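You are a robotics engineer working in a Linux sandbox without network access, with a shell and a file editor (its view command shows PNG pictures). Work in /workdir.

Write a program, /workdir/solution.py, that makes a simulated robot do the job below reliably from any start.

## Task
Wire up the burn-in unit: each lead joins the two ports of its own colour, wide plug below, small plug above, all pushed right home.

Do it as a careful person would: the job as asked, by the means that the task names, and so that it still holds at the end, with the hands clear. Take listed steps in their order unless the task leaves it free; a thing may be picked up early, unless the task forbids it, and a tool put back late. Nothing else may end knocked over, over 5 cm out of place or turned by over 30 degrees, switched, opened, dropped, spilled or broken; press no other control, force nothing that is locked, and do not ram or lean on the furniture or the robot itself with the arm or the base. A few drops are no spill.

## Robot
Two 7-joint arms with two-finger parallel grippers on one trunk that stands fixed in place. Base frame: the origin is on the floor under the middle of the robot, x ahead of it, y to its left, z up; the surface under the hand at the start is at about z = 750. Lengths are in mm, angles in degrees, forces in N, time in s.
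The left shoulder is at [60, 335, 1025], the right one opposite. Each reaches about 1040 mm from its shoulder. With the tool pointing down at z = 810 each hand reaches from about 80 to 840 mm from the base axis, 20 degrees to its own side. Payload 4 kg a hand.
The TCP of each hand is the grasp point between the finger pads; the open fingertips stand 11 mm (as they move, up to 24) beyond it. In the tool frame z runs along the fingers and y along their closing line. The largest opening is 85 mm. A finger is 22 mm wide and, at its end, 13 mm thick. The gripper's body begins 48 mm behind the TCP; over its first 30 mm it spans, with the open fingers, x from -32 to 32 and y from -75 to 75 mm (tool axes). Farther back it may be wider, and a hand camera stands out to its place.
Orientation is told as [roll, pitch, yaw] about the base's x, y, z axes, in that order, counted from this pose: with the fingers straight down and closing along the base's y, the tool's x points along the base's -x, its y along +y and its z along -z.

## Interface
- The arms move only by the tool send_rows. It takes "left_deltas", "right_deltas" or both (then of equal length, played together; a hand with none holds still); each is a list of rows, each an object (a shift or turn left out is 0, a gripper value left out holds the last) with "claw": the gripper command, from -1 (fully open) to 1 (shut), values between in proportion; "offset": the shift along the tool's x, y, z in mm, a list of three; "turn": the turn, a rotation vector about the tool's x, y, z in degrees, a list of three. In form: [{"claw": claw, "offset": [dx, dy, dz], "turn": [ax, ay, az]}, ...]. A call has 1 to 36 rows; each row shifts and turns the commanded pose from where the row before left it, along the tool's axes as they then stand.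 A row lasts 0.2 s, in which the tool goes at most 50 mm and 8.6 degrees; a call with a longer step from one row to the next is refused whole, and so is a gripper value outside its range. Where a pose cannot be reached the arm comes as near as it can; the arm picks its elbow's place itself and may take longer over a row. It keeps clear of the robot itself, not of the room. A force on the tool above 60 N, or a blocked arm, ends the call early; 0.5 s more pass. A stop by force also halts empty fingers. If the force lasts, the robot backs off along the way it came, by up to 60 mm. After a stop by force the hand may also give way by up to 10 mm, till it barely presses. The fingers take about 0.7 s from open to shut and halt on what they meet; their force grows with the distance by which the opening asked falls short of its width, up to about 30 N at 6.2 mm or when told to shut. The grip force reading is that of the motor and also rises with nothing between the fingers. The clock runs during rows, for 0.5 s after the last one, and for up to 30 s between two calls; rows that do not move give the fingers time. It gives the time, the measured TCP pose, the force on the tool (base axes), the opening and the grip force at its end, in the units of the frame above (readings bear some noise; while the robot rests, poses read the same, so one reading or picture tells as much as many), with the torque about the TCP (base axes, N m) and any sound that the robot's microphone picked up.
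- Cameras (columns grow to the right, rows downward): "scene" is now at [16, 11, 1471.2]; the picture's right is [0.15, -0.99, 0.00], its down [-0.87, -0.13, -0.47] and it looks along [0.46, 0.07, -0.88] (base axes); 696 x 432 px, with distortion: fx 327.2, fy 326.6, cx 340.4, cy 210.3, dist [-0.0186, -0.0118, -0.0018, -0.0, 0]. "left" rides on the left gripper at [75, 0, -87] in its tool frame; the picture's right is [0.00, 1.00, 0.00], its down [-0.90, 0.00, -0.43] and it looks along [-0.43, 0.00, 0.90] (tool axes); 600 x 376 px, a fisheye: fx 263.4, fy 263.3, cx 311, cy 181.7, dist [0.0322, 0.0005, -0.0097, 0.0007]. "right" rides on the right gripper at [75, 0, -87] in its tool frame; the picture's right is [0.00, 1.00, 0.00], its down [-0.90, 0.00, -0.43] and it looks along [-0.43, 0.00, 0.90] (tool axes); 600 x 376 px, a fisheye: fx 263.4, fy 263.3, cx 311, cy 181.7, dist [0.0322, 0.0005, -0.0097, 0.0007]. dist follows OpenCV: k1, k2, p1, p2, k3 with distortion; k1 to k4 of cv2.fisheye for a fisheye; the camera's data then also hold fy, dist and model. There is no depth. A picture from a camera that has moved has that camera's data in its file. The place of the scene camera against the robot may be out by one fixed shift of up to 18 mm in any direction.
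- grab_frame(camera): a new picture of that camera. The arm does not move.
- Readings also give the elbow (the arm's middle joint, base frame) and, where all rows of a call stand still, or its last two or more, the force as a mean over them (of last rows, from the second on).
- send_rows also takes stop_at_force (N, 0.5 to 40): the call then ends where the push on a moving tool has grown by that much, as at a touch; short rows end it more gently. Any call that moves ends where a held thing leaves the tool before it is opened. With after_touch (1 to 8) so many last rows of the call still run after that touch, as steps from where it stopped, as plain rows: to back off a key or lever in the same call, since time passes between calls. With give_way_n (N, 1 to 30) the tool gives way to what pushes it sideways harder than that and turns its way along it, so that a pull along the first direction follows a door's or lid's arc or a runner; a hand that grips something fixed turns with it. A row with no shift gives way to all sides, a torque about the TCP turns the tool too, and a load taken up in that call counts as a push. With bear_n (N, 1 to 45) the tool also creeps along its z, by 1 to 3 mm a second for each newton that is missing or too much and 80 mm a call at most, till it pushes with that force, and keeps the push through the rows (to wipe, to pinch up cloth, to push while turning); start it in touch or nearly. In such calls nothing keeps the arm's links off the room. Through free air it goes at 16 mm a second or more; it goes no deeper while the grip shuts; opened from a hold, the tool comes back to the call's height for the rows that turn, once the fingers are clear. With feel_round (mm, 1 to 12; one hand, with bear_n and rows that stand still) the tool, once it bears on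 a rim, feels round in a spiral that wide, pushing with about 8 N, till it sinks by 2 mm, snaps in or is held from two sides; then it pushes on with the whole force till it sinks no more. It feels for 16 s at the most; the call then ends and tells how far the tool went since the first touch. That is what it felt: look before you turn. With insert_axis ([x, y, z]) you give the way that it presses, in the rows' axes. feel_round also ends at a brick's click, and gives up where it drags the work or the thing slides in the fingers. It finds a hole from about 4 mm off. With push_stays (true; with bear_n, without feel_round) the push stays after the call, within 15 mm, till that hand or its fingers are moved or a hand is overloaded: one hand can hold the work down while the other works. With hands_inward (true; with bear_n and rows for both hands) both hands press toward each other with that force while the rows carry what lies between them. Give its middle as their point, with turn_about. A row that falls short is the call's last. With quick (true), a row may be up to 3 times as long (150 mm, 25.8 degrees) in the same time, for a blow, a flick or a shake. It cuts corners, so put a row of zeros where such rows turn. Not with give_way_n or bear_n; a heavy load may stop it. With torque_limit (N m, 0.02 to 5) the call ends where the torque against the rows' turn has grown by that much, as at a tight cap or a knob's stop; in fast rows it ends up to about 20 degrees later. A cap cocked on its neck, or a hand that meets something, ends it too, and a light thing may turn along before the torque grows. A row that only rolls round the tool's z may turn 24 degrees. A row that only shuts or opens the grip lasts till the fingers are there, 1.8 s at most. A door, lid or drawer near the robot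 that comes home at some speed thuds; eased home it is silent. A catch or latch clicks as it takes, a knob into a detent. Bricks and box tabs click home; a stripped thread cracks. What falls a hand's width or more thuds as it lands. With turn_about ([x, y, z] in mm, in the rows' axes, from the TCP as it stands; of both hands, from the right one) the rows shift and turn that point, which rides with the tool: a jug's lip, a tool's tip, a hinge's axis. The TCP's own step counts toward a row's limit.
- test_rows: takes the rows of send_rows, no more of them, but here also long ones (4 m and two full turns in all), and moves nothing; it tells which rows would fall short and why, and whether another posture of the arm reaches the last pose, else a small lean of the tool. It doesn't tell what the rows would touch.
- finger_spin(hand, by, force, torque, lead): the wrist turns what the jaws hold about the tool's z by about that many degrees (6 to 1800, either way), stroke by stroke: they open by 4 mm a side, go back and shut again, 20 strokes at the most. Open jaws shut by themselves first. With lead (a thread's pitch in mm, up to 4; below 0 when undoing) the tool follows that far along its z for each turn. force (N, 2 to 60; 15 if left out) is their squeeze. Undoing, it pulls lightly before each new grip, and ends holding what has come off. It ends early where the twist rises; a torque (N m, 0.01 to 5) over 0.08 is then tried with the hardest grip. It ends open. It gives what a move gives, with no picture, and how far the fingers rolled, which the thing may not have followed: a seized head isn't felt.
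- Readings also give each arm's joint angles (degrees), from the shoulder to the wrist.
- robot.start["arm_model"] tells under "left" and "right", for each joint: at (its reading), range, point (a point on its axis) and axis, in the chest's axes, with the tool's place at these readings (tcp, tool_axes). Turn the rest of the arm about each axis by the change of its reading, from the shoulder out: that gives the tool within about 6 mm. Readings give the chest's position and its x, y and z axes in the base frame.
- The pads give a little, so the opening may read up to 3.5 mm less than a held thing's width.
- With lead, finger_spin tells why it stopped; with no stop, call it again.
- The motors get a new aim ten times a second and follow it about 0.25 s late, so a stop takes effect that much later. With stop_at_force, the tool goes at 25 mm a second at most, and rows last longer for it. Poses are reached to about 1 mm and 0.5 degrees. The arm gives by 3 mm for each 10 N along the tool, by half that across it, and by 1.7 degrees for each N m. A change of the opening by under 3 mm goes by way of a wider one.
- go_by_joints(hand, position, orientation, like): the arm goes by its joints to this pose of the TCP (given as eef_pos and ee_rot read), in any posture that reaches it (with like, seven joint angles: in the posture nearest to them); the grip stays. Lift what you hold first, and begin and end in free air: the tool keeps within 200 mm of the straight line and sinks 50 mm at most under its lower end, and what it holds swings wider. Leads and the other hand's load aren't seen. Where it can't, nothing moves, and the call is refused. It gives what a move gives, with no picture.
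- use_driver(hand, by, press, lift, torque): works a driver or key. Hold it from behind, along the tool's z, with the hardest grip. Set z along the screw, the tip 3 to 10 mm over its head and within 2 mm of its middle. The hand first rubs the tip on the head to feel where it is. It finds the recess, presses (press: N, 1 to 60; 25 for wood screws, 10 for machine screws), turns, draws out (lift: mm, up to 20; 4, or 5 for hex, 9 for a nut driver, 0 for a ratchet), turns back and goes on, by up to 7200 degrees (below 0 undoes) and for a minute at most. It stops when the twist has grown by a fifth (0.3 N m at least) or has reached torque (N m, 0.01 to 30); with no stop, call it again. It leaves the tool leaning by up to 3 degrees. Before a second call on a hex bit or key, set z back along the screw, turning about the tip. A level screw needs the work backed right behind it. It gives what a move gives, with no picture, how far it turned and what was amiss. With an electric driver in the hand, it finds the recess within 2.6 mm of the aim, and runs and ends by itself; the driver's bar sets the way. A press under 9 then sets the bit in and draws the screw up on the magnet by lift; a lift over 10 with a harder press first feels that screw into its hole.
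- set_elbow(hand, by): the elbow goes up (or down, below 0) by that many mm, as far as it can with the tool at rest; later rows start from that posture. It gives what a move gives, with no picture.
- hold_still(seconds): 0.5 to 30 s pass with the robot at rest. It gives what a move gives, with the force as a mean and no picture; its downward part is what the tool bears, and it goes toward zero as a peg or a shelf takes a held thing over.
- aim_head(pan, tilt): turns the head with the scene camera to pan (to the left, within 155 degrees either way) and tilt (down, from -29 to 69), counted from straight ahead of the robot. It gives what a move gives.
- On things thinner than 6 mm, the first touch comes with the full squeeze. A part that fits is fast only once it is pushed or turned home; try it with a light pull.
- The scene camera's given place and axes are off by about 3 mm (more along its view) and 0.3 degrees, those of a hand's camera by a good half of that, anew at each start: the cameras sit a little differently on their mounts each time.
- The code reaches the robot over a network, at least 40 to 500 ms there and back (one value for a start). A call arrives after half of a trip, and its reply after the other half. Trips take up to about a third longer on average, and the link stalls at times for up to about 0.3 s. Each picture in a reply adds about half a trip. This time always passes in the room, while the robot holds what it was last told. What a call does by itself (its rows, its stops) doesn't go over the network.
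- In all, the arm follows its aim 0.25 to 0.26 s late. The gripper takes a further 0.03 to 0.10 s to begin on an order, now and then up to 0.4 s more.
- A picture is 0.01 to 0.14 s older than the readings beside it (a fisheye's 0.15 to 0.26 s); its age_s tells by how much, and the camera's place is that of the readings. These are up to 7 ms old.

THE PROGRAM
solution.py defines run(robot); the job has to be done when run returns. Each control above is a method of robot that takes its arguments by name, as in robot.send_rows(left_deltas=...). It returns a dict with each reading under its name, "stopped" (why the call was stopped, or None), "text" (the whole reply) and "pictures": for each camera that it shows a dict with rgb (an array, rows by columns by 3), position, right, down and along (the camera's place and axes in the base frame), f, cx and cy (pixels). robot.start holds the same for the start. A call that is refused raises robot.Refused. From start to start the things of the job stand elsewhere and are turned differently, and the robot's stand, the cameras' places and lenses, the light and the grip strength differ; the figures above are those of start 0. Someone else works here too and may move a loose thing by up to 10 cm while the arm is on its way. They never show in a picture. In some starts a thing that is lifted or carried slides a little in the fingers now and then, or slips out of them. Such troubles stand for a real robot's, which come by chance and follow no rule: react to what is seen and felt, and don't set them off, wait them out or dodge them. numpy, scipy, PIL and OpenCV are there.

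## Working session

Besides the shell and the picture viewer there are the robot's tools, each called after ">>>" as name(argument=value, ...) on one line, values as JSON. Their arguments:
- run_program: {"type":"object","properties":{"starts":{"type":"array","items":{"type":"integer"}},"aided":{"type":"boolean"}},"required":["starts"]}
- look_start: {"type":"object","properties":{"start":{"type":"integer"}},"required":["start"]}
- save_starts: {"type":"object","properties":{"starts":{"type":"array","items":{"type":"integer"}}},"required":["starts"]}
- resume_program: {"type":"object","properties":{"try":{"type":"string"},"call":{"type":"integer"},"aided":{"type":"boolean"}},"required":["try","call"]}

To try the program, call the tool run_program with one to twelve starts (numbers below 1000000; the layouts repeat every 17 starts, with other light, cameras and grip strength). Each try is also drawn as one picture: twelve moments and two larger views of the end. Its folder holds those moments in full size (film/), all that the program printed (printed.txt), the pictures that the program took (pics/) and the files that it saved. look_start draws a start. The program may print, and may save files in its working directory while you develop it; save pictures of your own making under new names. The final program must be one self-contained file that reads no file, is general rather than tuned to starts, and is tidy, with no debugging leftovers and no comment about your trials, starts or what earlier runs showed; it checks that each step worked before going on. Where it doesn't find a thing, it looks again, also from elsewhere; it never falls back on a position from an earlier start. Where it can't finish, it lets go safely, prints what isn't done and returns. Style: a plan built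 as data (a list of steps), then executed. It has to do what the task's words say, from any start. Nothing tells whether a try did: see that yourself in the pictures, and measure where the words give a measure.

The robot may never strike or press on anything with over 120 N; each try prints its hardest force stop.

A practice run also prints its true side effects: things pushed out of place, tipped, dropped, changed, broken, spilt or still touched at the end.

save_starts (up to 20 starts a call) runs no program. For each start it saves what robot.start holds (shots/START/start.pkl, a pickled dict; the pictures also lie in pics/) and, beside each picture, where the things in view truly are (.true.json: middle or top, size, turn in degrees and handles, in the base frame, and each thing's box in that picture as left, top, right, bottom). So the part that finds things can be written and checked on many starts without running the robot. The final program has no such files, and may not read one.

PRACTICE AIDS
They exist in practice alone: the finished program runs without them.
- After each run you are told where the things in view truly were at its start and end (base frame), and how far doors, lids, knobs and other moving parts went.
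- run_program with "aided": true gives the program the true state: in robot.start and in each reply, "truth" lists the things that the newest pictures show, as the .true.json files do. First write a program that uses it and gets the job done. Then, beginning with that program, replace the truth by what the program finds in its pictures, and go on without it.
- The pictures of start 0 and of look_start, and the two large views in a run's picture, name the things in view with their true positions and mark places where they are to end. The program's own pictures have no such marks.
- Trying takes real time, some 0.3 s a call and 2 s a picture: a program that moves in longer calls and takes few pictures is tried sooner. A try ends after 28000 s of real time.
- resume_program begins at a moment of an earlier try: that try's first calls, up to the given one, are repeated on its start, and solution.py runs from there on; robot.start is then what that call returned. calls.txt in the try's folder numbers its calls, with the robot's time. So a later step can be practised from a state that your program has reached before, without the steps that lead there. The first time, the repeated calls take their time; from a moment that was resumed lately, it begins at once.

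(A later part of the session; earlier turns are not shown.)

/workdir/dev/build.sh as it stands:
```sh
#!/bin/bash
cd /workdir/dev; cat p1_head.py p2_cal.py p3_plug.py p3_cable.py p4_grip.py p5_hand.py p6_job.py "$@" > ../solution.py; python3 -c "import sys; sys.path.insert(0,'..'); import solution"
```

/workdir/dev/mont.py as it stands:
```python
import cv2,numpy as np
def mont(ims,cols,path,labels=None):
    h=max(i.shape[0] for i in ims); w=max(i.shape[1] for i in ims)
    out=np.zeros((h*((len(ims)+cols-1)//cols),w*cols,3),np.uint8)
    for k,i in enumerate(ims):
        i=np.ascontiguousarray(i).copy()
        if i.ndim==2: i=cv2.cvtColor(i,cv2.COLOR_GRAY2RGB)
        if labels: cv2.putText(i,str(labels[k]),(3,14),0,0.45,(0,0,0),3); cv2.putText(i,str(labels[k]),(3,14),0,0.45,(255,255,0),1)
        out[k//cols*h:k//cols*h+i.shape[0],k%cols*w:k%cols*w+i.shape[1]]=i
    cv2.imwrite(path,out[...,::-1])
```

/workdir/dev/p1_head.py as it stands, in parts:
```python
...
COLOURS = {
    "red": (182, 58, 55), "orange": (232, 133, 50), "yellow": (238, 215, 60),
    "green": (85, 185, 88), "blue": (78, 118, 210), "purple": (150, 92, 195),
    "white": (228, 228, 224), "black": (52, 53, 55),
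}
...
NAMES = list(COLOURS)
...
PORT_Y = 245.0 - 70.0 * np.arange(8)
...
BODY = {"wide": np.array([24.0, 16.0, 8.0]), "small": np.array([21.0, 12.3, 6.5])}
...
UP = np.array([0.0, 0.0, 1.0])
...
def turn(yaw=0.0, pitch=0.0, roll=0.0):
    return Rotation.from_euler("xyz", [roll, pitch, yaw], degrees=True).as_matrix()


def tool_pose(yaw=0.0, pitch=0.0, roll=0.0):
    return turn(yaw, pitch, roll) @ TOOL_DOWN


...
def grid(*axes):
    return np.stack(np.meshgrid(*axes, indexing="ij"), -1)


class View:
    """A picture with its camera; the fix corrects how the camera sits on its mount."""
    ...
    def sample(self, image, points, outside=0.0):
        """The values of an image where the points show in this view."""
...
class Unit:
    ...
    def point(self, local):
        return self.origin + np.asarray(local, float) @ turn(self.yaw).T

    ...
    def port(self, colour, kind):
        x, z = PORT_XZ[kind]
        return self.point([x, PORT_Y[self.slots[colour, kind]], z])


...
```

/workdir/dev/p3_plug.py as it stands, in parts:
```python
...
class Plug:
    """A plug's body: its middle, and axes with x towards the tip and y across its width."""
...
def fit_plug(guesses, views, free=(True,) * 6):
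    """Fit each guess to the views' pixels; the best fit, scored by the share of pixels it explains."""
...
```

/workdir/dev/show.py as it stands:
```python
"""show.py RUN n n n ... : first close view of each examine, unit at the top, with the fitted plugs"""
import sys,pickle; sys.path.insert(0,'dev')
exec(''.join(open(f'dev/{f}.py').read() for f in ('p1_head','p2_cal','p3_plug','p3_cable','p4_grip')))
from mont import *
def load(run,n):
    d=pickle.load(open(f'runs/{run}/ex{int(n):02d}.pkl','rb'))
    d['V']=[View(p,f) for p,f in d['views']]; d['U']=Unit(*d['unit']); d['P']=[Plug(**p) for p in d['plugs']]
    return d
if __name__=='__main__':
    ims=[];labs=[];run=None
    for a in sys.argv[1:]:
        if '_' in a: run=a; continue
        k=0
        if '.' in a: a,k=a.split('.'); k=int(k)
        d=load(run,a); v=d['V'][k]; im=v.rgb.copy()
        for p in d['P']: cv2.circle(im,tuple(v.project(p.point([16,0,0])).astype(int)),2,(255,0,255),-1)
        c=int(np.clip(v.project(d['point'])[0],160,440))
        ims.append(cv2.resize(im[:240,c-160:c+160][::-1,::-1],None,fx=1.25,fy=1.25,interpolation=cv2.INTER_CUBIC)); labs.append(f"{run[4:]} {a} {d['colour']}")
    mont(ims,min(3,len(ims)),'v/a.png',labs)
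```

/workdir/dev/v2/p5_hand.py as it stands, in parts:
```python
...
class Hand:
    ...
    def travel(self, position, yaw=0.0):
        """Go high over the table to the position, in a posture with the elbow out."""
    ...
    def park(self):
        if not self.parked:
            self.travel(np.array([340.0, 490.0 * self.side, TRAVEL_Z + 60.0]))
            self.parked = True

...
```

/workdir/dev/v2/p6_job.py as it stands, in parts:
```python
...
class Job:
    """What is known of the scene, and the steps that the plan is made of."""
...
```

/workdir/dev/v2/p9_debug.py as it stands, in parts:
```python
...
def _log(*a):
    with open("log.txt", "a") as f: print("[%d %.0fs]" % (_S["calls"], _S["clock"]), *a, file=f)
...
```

View /workdir/v/a.png

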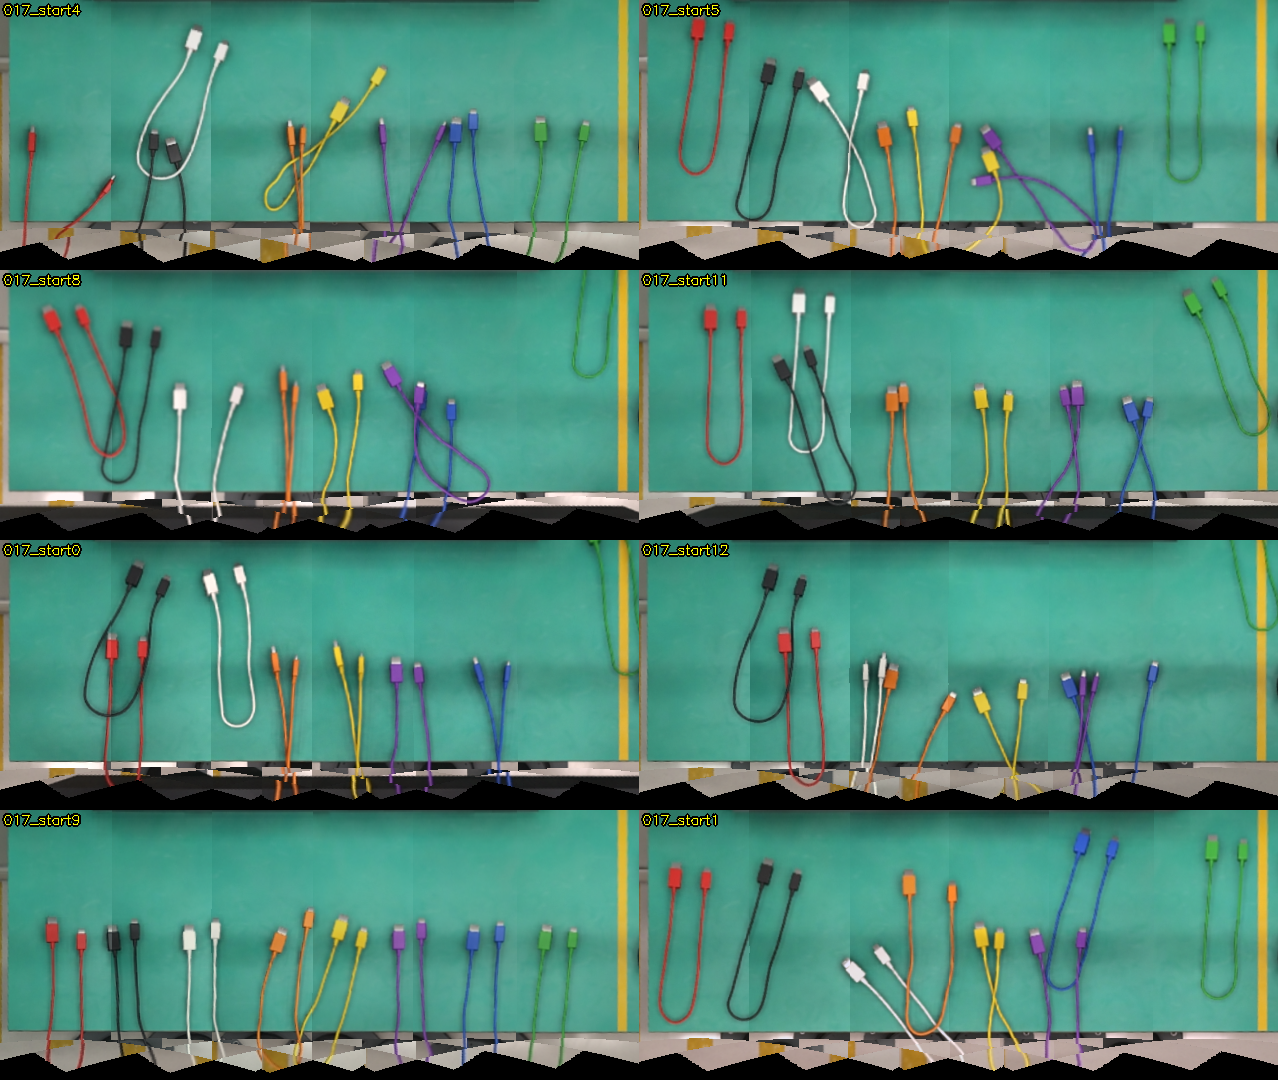

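```bash
cd /workdir; python3 - <<'EOF'
import pickle,numpy as np
s=pickle.load(open('shots/0/start.pkl','rb'))
m=s['arm_model']['left']
print(m if not isinstance(m,dict) else {k:v for k,v in m.items()})
EOF
cat runs/017_start{0,8,11,12,5,1}/log.txt | grep unreach | awk '{print $4,$5,$6}' | awk 'NR%10==1' | head -40
cat > dev/x6.py <<'EOF'

def _run(robot):
    job = Job(robot)
    for hand in job.hands: hand.park()
    for hand in job.hands[:1]:
        for x0, y0 in ((330.0, 300.0), (330.0, -200.0)):
            hand.travel(np.array([x0, y0, 980.0]))
            for yaw, pitch in ((0, 0), (60, 0), (-60, 0), (0, 15), (0, 30)):
                row = []
                for y in ([470, 420, 360, 300, 240, 180, 120, 60, 0] if y0 > 0 else [0, -60, -120, -200, -280, -360, -440]):
                    best = None
                    for x in range(330, 110, -15):
                        a = tool_pose(yaw, pitch)
                        rows = hand.rows([(np.array([x0, y, 900.0]), a), (np.array([x0, y, 776.0]), a), (np.array([x, y, 776.0]), a), (np.array([x, y, 885.0]), a)], 1000.0, 90.0)
                        t = robot.test_rows(left_deltas=rows)["text"]
                        if "every row is in reach" not in t: break
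                        best = x
                    row.append((y, best))
                    if y in (300, 0, -360) and pitch == 0 and yaw == 0: _log(t[:400])
                _log(yaw, pitch, row)
EOF
dev/build.sh p9_debug.py x6.py
```

```text
{'at': [1.38, 1.14, -9.87, 85.72, 0.19, 93.16, 168.74], 'range': [[-175.0, 175.0], [-126.0, 126.0], [-175.0, 175.0], [2.0, 145.0], [-175.0, 175.0], [-117.0, 117.0], [-175.0, 175.0]], 'point': [[60.0, 330.0, -128.4], [60.1, 335.4, 0.0], [64.5, 341.6, 210.3], [67.4, 335.3, 420.7], [270.3, 288.5, 432.2], [374.0, 267.7, 438.1], [373.9, 267.5, 270.6]], 'axis': [[0.0, 0.0, -1.0], [0.0241, 0.9997, 0.0], [0.0198, -0.0005, 0.9998], [0.1951, 0.9808, -0.0034], [0.9793, -0.1946, 0.0551], [0.1949, 0.9808, 0.0], [0.0001, 0.0, -1.0]], 'slides': [False, False, False, False, False, False, False], 'tcp': [374.0, 267.5, 128.6], 'tool_axes': [[-1.0, -0.0005, -0.0001], [-0.0005, 1.0, 0.0], [0.0001, 0.0, -1.0]]}
(353.2,-292.4,774.4) (174.5,-197.0,776.0) 3
(376.7,-288.6,774.4) (198.3,-196.5,776.0) 0
(235.9,316.6,774.4) (208.6,394.8,776.0) 1
(311.5,387.2,774.4) (175.4,343.4,776.0) 13
(287.6,214.0,774.4) (175.3,252.2,776.0) 2
(407.1,-349.0,774.4) (182.5,-296.2,776.0) 1
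(168.7,-180.3,806.2) (184.6,-245.7,776.0) -7
(190.8,-181.2,804.8) (206.7,-245.8,776.0) 4
(262.5,240.7,774.4) (147.6,306.9,776.0) -45
(235.0,265.3,774.4) (150.3,242.7,776.0) 11
(270.6,66.7,774.4) (198.3,155.1,776.0) 1
(374.3,-291.4,774.4) (222.6,-236.7,776.0) -8
(297.6,367.1,774.4) (192.8,395.5,776.0) 0
(244.2,254.5,774.4) (190.3,346.7,776.0) 3
(307.9,261.2,774.4) (184.7,215.6,776.0) 7
(259.4,297.1,774.4) (134.2,248.6,776.0) 56
(434.7,-345.6,774.4) (193.7,-248.1,776.0) 25
(299.3,-245.2,774.4) (187.6,-162.6,776.0) 45
(312.8,316.7,774.4) (192.4,362.6,776.0) 69
(308.6,310.1,774.4) (190.5,355.0,776.0) 83
(273.0,211.5,774.4) (234.0,254.5,776.0) -3
(266.6,255.9,774.4) (230.8,299.2,776.0) -2
(318.2,-239.9,774.4) (194.4,-250.1,776.0) 28
(318.3,366.5,774.4) (189.3,357.0,776.0) -52
(323.5,360.9,774.4) (195.0,352.0,776.0) -31
(278.0,322.2,774.4) (199.7,295.3,776.0) 5
(271.0,182.8,774.4) (217.5,205.8,776.0) -7
(294.7,181.9,774.4) (240.4,199.5,776.0) -22
(308.8,-333.1,774.4) (193.1,-297.2,776.0) 23
(356.6,-179.4,774.4) (233.7,-243.9,776.0) 0
(274.4,338.3,774.4) (195.8,304.1,776.0) -34
(281.2,334.3,774.4) (202.9,300.8,776.0) -19
(315.9,277.6,774.4) (223.8,245.6,776.0) 0
```

>>> run_program(starts=[8])

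```text
start 8: the program ran to its end; ended at 384 s after 853 calls; force stops 0; side effects: none; picture: runs/018_start8/film.png
truly, at the start (base frame, mm): red test lead middle [325.0, 275.0, 753.0]; red wide plug middle [427.0, 334.0, 754.0], turned -66.0 degrees; red small plug middle [431.0, 294.0, 753.0], turned -68.0 degrees; black test lead middle [294.0, 235.0, 753.0]; black wide plug middle [406.0, 236.0, 754.0], turned -96.0 degrees; black small plug middle [403.0, 198.0, 753.0], turned -99.0 degrees; white test lead middle [296.0, 57.0, 753.0]; white wide plug middle [382.0, 127.0, 754.0], turned -61.0 degrees; white small plug middle [404.0, 97.0, 753.0], turned -63.0 degrees; orange test lead middle [320.0, 19.0, 752.0]; orange wide plug middle [427.0, 49.0, 754.0], turned -80.0 degrees; orange small plug middle [434.0, 11.0, 753.0], turned -84.0 degrees; yellow test lead middle [307.0, -83.0, 752.0]; yellow wide plug middle [402.0, -34.0, 754.0], turned -60.0 degrees; yellow small plug middle [422.0, -68.0, 753.0], turned -60.0 degrees; purple test lead middle [264.0, -136.0, 752.0]
truly, at the end (base frame, mm): red test lead middle [325.0, 275.0, 753.0]; red wide plug middle [427.0, 334.0, 754.0], turned -66.0 degrees; red small plug middle [431.0, 294.0, 753.0], turned -68.0 degrees; black test lead middle [294.0, 235.0, 753.0]; black wide plug middle [406.0, 236.0, 754.0], turned -96.0 degrees; black small plug middle [403.0, 198.0, 753.0], turned -99.0 degrees; white test lead middle [296.0, 57.0, 753.0]; white wide plug middle [382.0, 127.0, 754.0], turned -61.0 degrees; white small plug middle [404.0, 97.0, 753.0], turned -63.0 degrees; orange test lead middle [320.0, 19.0, 752.0]; orange wide plug middle [427.0, 49.0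, 754.0], turned -80.0 degrees; orange small plug middle [434.0, 11.0, 753.0], turned -84.0 degrees; yellow test lead middle [307.0, -83.0, 752.0]; yellow wide plug middle [402.0, -34.0, 754.0], turned -60.0 degrees; yellow small plug middle [422.0, -68.0, 753.0], turned -60.0 degrees; purple test lead middle [264.0, -136.0, 752.0]
```

```bash
cd /workdir; cut -c1-330 runs/018_start8/log.txt
```

```text
[27 38s] left hand would fall short: row 3 (row 3: joint 4 at its end (1 is at the shoulder); short by 17.0 mm and 0.0 degrees; another posture of the arm reaches the last pose)
[87 38s] every row is in reach
[87 38s] 0 0 [(470, 240), (420, 270), (360, 285), (300, 285), (240, 270), (180, 225), (120, 135), (60, 120), (0, 120)]
[169 38s] 60 0 [(470, 240), (420, 270), (360, 285), (300, 285), (240, 270), (180, 240), (120, 150), (60, 120), (0, 120)]
[253 38s] -60 0 [(470, 240), (420, 270), (360, 285), (300, 285), (240, 270), (180, 225), (120, 135), (60, 120), (0, 120)]
[367 38s] 0 15 [(470, 165), (420, 195), (360, 210), (300, 210), (240, 195), (180, 150), (120, 120), (60, 120), (0, 120)]
[499 38s] 0 30 [(470, 120), (420, 135), (360, 150), (300, 165), (240, 120), (180, 120), (120, 120), (60, 120), (0, 120)]
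[515 243s] every row is in reach
[571 243s] left hand would fall short: row 1, 2, 3, 4 (row 1: joint 4 at its end (1 is at the shoulder); short by 36.0 mm and 0.0 degrees; no clear posture reaches the last pose from here; it does with the tool turned by [-15.0, 0.0, 0.0] degrees about the base axes)
[572 243s] 0 0 [(0, 120), (-60, 120), (-120, 120), (-200, 120), (-280, 210), (-360, None), (-440, None)]
[643 243s] 60 0 [(0, 120), (-60, 120), (-120, 120), (-200, 150), (-280, 210), (-360, None), (-440, None)]
[716 243s] -60 0 [(0, 120), (-60, 120), (-120, 120), (-200, 120), (-280, 195), (-360, None), (-440, None)]
[790 243s] 0 15 [(0, 120), (-60, 120), (-120, 120), (-200, 120), (-280, 180), (-360, None), (-440, None)]
[853 243s] 0 30 [(0, 120), (-60, 120), (-120, 120), (-200, 120), (-280, None), (-360, None), (-440, None)]
```

```bash
cd /workdir; cat > dev/t_in.py <<'EOF'
import sys,glob,time; sys.path.insert(0,'dev')
from show import *
def home(U,c,k):
    return Plug(c,k,U.port(c,k)-BODY[k][0]/2*U.inward,turn(U.yaw))
def depth(V,U,c,k):
    h=home(U,c,k); f=fit_plug([h],V,free=(1,1,0,0,0,0))
    if f is None: return '   none    '
    d=(f.centre-h.centre)@h.axes
    return '%5.1f %4.1f %.2f'%(d[0],d[1],f.score)
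if __name__=='__main__':
  for run in ('013_start0','013_start1','013_start4','013_start5','013_start13','013_start16'):
    U=load(run,1)['U']; print(run)
    S={y:[View(p,f) for p,f in pickle.load(open(f'runs/{run}/insp{y}.pkl','rb'))] for y in (-210,-70,70,210)}
    for k in BODY:
        print(' ',k[0],' | '.join(c[:3]+depth(S[min(S,key=lambda y:abs(y-PORT_Y[U.slots[c,k]]))],U,c,k) for c in NAMES))
  for run in ('015_start22','016_start30','016_start29','015_start23','015_start24'):
    U=load(run,1)['U']; V=[View(*pickle.load(open(f'runs/{run}/half{i}.pkl','rb'))[:2]) for i in (0,1)]
    print(run,depth(V,U,'red','wide'),depth(V,U,'red','small'))
EOF
time python3 dev/t_in.py
```

```text
013_start0
  w red   none     | ora  1.4 -0.2 0.70 | yel  1.1  0.1 0.71 | gre  0.6  0.2 0.46 | blu  1.6  0.7 0.59 | pur  0.4 -0.1 0.63 | whi  0.7 -2.2 0.62 | bla  0.8  0.7 0.48
  s red  8.9 -0.3 0.60 | ora  0.1 -0.2 0.55 | yel  0.1  0.3 0.54 | gre  0.7  0.8 0.52 | blu  0.8  0.8 0.55 | pur  0.1 -0.0 0.48 | whi -0.2 -0.0 0.52 | bla  5.4 -0.3 0.62
013_start1
  w red  0.7 -0.3 0.69 | ora  0.3  0.3 0.69 | yel  0.6  0.1 0.68 | gre  0.3  0.3 0.47 | blu   none     | pur  0.0  0.0 0.43 | whi  1.5 -0.3 0.69 | bla  0.6 -0.2 0.40
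  s red  0.4 -0.1 0.56 | ora  0.3  0.0 0.55 | yel  0.6 -0.4 0.57 | gre -0.0  0.4 0.56 | blu  7.7 -0.2 0.63 | pur  7.3 -0.3 0.60 | whi  0.1 -0.3 0.65 | bla -0.0  0.2 0.63
013_start4
  w red  0.8  0.1 0.70 | ora   none     | yel  0.2  1.5 0.58 | gre  0.8  0.5 0.47 | blu  0.1  0.3 0.50 | pur  0.8  0.4 0.62 | whi  1.2 -0.2 0.66 | bla  0.7 -0.2 0.48
  s red  0.1 -0.0 0.56 | ora -0.4  4.8 0.51 | yel -0.6 -3.6 0.48 | gre -0.0  0.3 0.53 | blu -0.1  0.4 0.56 | pur  7.7 -0.5 0.66 | whi -0.8  1.6 0.57 | bla  1.3 -0.3 0.62
013_start5
  w red  0.9  0.3 0.71 | ora -0.0  0.0 0.56 | yel  0.6  0.1 0.58 | gre  0.4  0.2 0.48 | blu  0.6  0.5 0.53 | pur  1.1  0.2 0.63 | whi  1.3  0.2 0.71 | bla  0.1  0.6 0.44
  s red  0.6  0.7 0.55 | ora  0.1 -0.5 0.56 | yel  0.3 -0.3 0.56 | gre  0.2  0.2 0.55 | blu  0.4  0.4 0.56 | pur -0.6  2.1 0.43 | whi -0.1  0.6 0.62 | bla -0.5  0.2 0.61
013_start13
  w red  0.8 -0.4 0.69 | ora  0.2 -0.1 0.66 | yel  0.3 -0.3 0.59 | gre   none     | blu  0.2  0.2 0.55 | pur  0.3  0.4 0.62 | whi  1.3 -0.3 0.65 | bla -0.1 -0.2 0.34
  s red  0.3  0.0 0.54 | ora  8.9 -0.3 0.61 | yel  9.5 -0.4 0.63 | gre  7.6 -0.4 0.67 | blu  0.4  0.5 0.55 | pur  0.1  0.2 0.47 | whi -0.0 -0.4 0.63 | bla  0.1 -0.1 0.61
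013_start16
  w red  0.9 -0.0 0.69 | ora -1.0 -2.0 0.59 | yel   none     | gre  0.2 -0.1 0.48 | blu  0.2  0.0 0.55 | pur  0.2 -0.5 0.55 | whi  1.5 -0.1 0.66 | bla  0.1 -0.0 0.34
  s red  0.4  0.1 0.53 | ora  8.6 -0.2 0.61 | yel  9.6 -0.4 0.63 | gre  0.0  0.0 0.56 | blu  0.2  0.2 0.58 | pur  6.9 -0.3 0.58 | whi -0.0  0.2 0.61 | bla -0.0  0.1 0.59
015_start22  -0.9  0.8 0.68   8.3 -0.2 0.62
016_start30  -0.8  0.4 0.67   8.6 -0.1 0.59
016_start29  -0.8  0.4 0.68   7.9 -0.0 0.59
015_start23  -0.6 -0.1 0.67   7.5 -0.2 0.59
015_start24   0.9  0.0 0.71  -7.6 -0.8 0.47
real	0m59.056s
user	1m0.242s
sys	0m0.304s
```

```bash
cd /workdir; cat > dev/t_in2.py <<'EOF'
import sys,glob,time; sys.path.insert(0,'dev')
from t_in import *
def strip(v,U,c,k,sc=2.2):
    h=home(U,c,k); pts=h.point(grid(np.arange(22,-36,-1/sc),np.arange(17,-17,-1/sc),[BODY[k][2]/2])[:,:,0])
    im=v.sample(v.balanced,pts).clip(0,255).astype(np.uint8)
    r=int((22+BODY[k][0]/2)*sc); im[r,:8]=im[r,-8:]=(255,0,255)
    return im
ims=[]
for run in ('013_start4','013_start5'):
    U=load(run,1)['U']
    S={y:[View(p,f) for p,f in pickle.load(open(f'runs/{run}/insp{y}.pkl','rb'))] for y in (-210,-70,70,210)}
    for k in BODY:
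        for c in NAMES: ims+=[strip(v,U,c,k) for v in S[min(S,key=lambda y:abs(y-PORT_Y[U.slots[c,k]]))]]
for run in ('015_start22','016_start30','016_start29','015_start23','015_start24'):
    U=load(run,1)['U']; V=[View(*pickle.load(open(f'runs/{run}/half{i}.pkl','rb'))[:2]) for i in (0,1)]
    ims+=[strip(v,U,'red','wide') for v in V]
ims+=[strip(v,U,'red','small') for v in V]
mont(ims,16,'v/a.png')
EOF
python3 dev/t_in2.py; grep pull runs/015_start22/log.txt | tail -9 | cut -c1-90;  grep pull runs/016_start30/log.txt | tail -5| cut -c1-90
```

```text
[106 169s] pull wide (0.6,0.5,0.6) (6.4,-1.5,-0.1)  w 16.0
[107 170s] pull wide (0.5,0.5,0.6) (8.0,-1.4,0.1)  w 16.0
[108 172s] pull wide (0.3,0.5,0.6) (10.1,-0.7,0.1)  w 16.0
[109 173s] pull wide (-0.1,0.9,0.5) (10.2,-1.7,-0.5)  w 16.0
[110 175s] pull wide (-0.5,0.9,0.5) (9.9,-1.8,0.0)  w 16.0
[111 176s] pull wide (-0.5,0.9,0.5) (9.4,-1.5,0.2)  w 16.0
[112 178s] pull wide (-1.7,1.2,0.5) (9.9,-2.3,-0.2)  w 16.0
[113 179s] pull wide (-1.7,1.2,0.5) (9.7,-1.3,0.1)  w 16.0
[114 180s] pull wide (-2.1,1.2,0.5) (10.1,-0.3,-1.6)  w 16.0
[106 175s] pull wide (-1.4,0.4,-0.3) (9.7,-0.9,-0.3)  w 15.9
[107 177s] pull wide (-1.4,0.4,-0.3) (9.5,-0.8,-0.0)  w 15.9
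[108 178s] pull wide (-1.4,0.4,-0.3) (9.7,-1.1,-0.1)  w 15.9
[109 179s] pull wide (-1.7,0.4,-0.3) (9.8,-1.2,-0.2)  w 15.9
[110 181s] pull wide (-2.6,0.2,-0.3) (10.1,-1.1,0.1)  w 15.9
```

View /workdir/v/a.png

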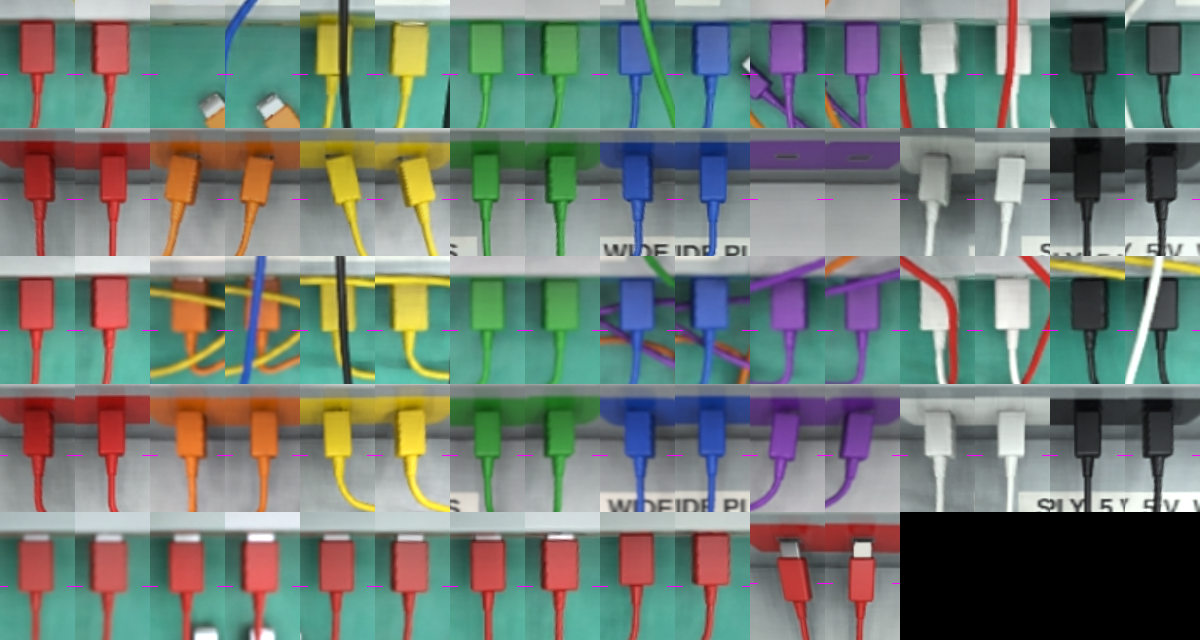

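```bash
cd /workdir; cat >> dev/p3_plug.py <<'EOF'


def measure_seat(views, home):
    """How far a plug's rear stands out from and beside its place when right home; None if the port is empty."""
    step = 0.25
    length, width, height = BODY[home.kind]
    outs, sides = np.arange(-3.0, 9.1, step), np.arange(-6.0, 6.1, step)
    shifts = grid(-outs, sides, [0.0])[:, :, :, None]
    corner = np.array([[-length / 2, y, 0.0] for y in np.linspace(3.5, width / 2 - 1.0, 3)])
    flank = np.array([[x - length / 2, width / 2, 0.0] for x in (1.5, 3.0, 4.5, 6.0)])
    tint = np.array(COLOURS[home.colour]) / np.linalg.norm(COLOURS[home.colour])
    strengths = []
    for view in views:
        eye = (view.centre - home.centre) @ home.axes
        likeness = view.balanced @ tint / (np.linalg.norm(view.balanced, axis=2) + 1.0)
        edges = []
        for points, outward in ((corner, [-1, 0, 0]), (flank, [0, 1, 0])):
            for mirror in ([1, 1, 1], [1, -1, 1]):
                edge, normal = points * mirror, np.multiply(outward, mirror)
                edge = shifts + edge + height / 2 * UP * np.sign((edge[0] - eye) @ normal)
                inside, outside = (home.point(edge + gap * normal) for gap in (-0.9, 0.9))
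                contrast = np.linalg.norm(view.sample(view.balanced, inside) - view.sample(view.balanced, outside), axis=-1)
                edges.append((contrast * (view.sample(likeness, inside) > 0.97)).mean(-1)[:, :, 0])
        strengths.append(edges)
    edges = np.max(strengths, 0)
    score = np.sqrt(edges).sum(0)
    i, j = np.unravel_index(score.argmax(), score.shape)
    return (outs[i], sides[j], edges[:, i, j])
EOF
cat > dev/t_in.py <<'EOF'
import sys,glob,time; sys.path.insert(0,'dev')
from show import *
def home(U,c,k):
    return Plug(c,k,U.port(c,k)-BODY[k][0]/2*U.inward,turn(U.yaw))
def depth(V,U,c,k):
    r=measure_seat(V,home(U,c,k))
    if r is None: return '   none    '
    return '%5.1f %4.1f %3d/%3d'%(r[0],r[1],r[2].min(),np.sort(r[2])[1])
if __name__=='__main__':
  for run in ('013_start0','013_start1','013_start4','013_start5','013_start13','013_start16'):
    U=load(run,1)['U']; print(run)
    S={y:[View(p,f) for p,f in pickle.load(open(f'runs/{run}/insp{y}.pkl','rb'))] for y in (-210,-70,70,210)}
    for k in BODY:
        print(' ',k[0],'|'.join(c[:3]+depth(S[min(S,key=lambda y:abs(y-PORT_Y[U.slots[c,k]]))],U,c,k) for c in NAMES))
  for run in ('015_start22','016_start30','016_start29','015_start23','015_start24'):
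    U=load(run,1)['U']; V=[View(*pickle.load(open(f'runs/{run}/half{i}.pkl','rb'))[:2]) for i in (0,1)]
    print(run,depth(V,U,'red','wide'),depth(V,U,'red','small'))
EOF
time python3 dev/t_in.py
```

```text
013_start0
  w red -3.0 -6.0   0/  0|ora -1.8 -0.2  99/112|yel -1.2 -0.2 141/160|gre -0.8  0.2  30/ 35|blu -2.0  1.0  50/ 55|pur -0.8 -0.5  51/ 65|whi  0.2 -2.5 175/198|bla -0.2  1.5  69/ 92
  s red -3.0 -6.0   0/  0|ora -1.8 -0.2  83/ 98|yel -2.2  0.2 109/127|gre -1.5  0.8  88/123|blu -1.5  0.8  67/ 79|pur -0.8 -0.2  51/ 80|whi -2.0  4.0   2/  3|bla -3.0  1.0   3/  5
013_start1
  w red -1.0 -0.2  78/ 91|ora -0.5  0.2  99/103|yel -0.8  0.2 143/151|gre -0.5  0.0  33/ 47|blu -3.0 -6.0   0/  0|pur  0.8  0.5  60/ 63|whi -0.8 -0.5 178/187|bla -0.5 -1.8  19/ 71
  s red -1.2 -0.5  90/ 93|ora -0.8  0.2  94/ 94|yel -2.5 -0.2  96/111|gre -0.5  0.0  77/ 77|blu -3.0 -6.0   0/  0|pur -3.0 -6.0   0/  0|whi -1.8 -0.5 128/155|bla -1.0  0.0 126/151
013_start4
  w red -1.0  0.5  58/ 86|ora -3.0 -6.0   0/  0|yel  0.0  1.8 103/112|gre -1.0  1.2  47/ 49|blu -1.2 -0.2  42/ 54|pur -0.8  0.0  60/ 63|whi -0.8 -0.5 185/188|bla -0.5 -0.8  48/ 51
  s red -0.2 -0.2  92/105|ora -0.5  4.2  74/ 77|yel  0.0 -4.0  54/ 82|gre -0.2 -0.8  45/ 81|blu -0.2  0.0  73/ 79|pur -3.0 -6.0   0/  0|whi -1.0  2.0 134/146|bla -0.5 -1.0 107/108
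013_start5
  w red -1.0  0.5  82/ 94|ora  0.0 -0.2  43/ 58|yel -0.2 -0.5  79/ 94|gre -1.0  1.0  27/ 45|blu -0.5 -0.2  40/ 44|pur -1.0  0.8  43/ 45|whi -1.0  0.2 173/177|bla -0.5  1.2  40/ 91
  s red -1.5  0.5  96/101|ora -2.2 -0.8  70/ 91|yel -1.5 -0.2  95/108|gre -1.0 -0.2  52/ 73|blu -1.0  0.5  71/ 72|pur  0.2  2.2  50/ 70|whi -2.0  0.8 124/135|bla -0.8  0.0 151/168
013_start13
  w red -1.0  0.0  82/ 90|ora -0.2 -0.2  86/ 95|yel -0.8  0.0 108/112|gre -3.0 -6.0   0/  0|blu -0.8 -0.2  37/ 41|pur -0.5  0.8  55/ 56|whi -0.5 -0.5 166/190|bla -0.2 -0.5  54/ 74
  s red -1.0  0.0  83/ 96|ora -3.0 -6.0   0/  0|yel -3.0 -6.0   0/  0|gre -3.0 -6.0   0/  0|blu -1.0  0.5  74/ 76|pur -0.8  0.0  55/ 85|whi -2.0 -0.5 124/134|bla -1.0 -0.5 111/142
013_start16
  w red -1.0  0.2 100/109|ora  1.0 -1.5  53/ 73|yel  2.2  2.8   0/  0|gre -0.5  0.0  31/ 32|blu -0.8  0.2  45/ 61|pur -0.8 -1.0  47/ 53|whi -1.0  0.0 201/227|bla -0.8  0.0  51/ 82
  s red -1.0  0.2  97/107|ora -3.0 -6.0   0/  0|yel -3.0 -6.0   0/  0|gre -0.8  0.0  71/ 87|blu -0.5  0.5  71/ 76|pur -3.0 -6.0   0/  0|whi -1.5  0.2 141/184|bla -0.5 -0.2 167/173
015_start22   1.8  1.8   0/ 59  -3.0 -6.0   0/  0
016_start30   1.8  0.8  62/ 63  -3.0 -6.0   0/  0
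016_start29   1.5  0.8  66/ 75  -3.0 -6.0   0/  0
015_start23   1.2  0.0  70/ 90  -3.0 -6.0   0/  0
015_start24  -1.2  0.5  86/ 87   6.5  0.8  73/ 83
real	0m10.262s
user	0m9.732s
sys	0m0.648s
```

```bash
cd /workdir; sed -i "s/('013_start4','013_start5')/('013_start0','013_start1','013_start16')/" dev/t_in2.py; python3 dev/t_in2.py
```

```text
(no output)
```

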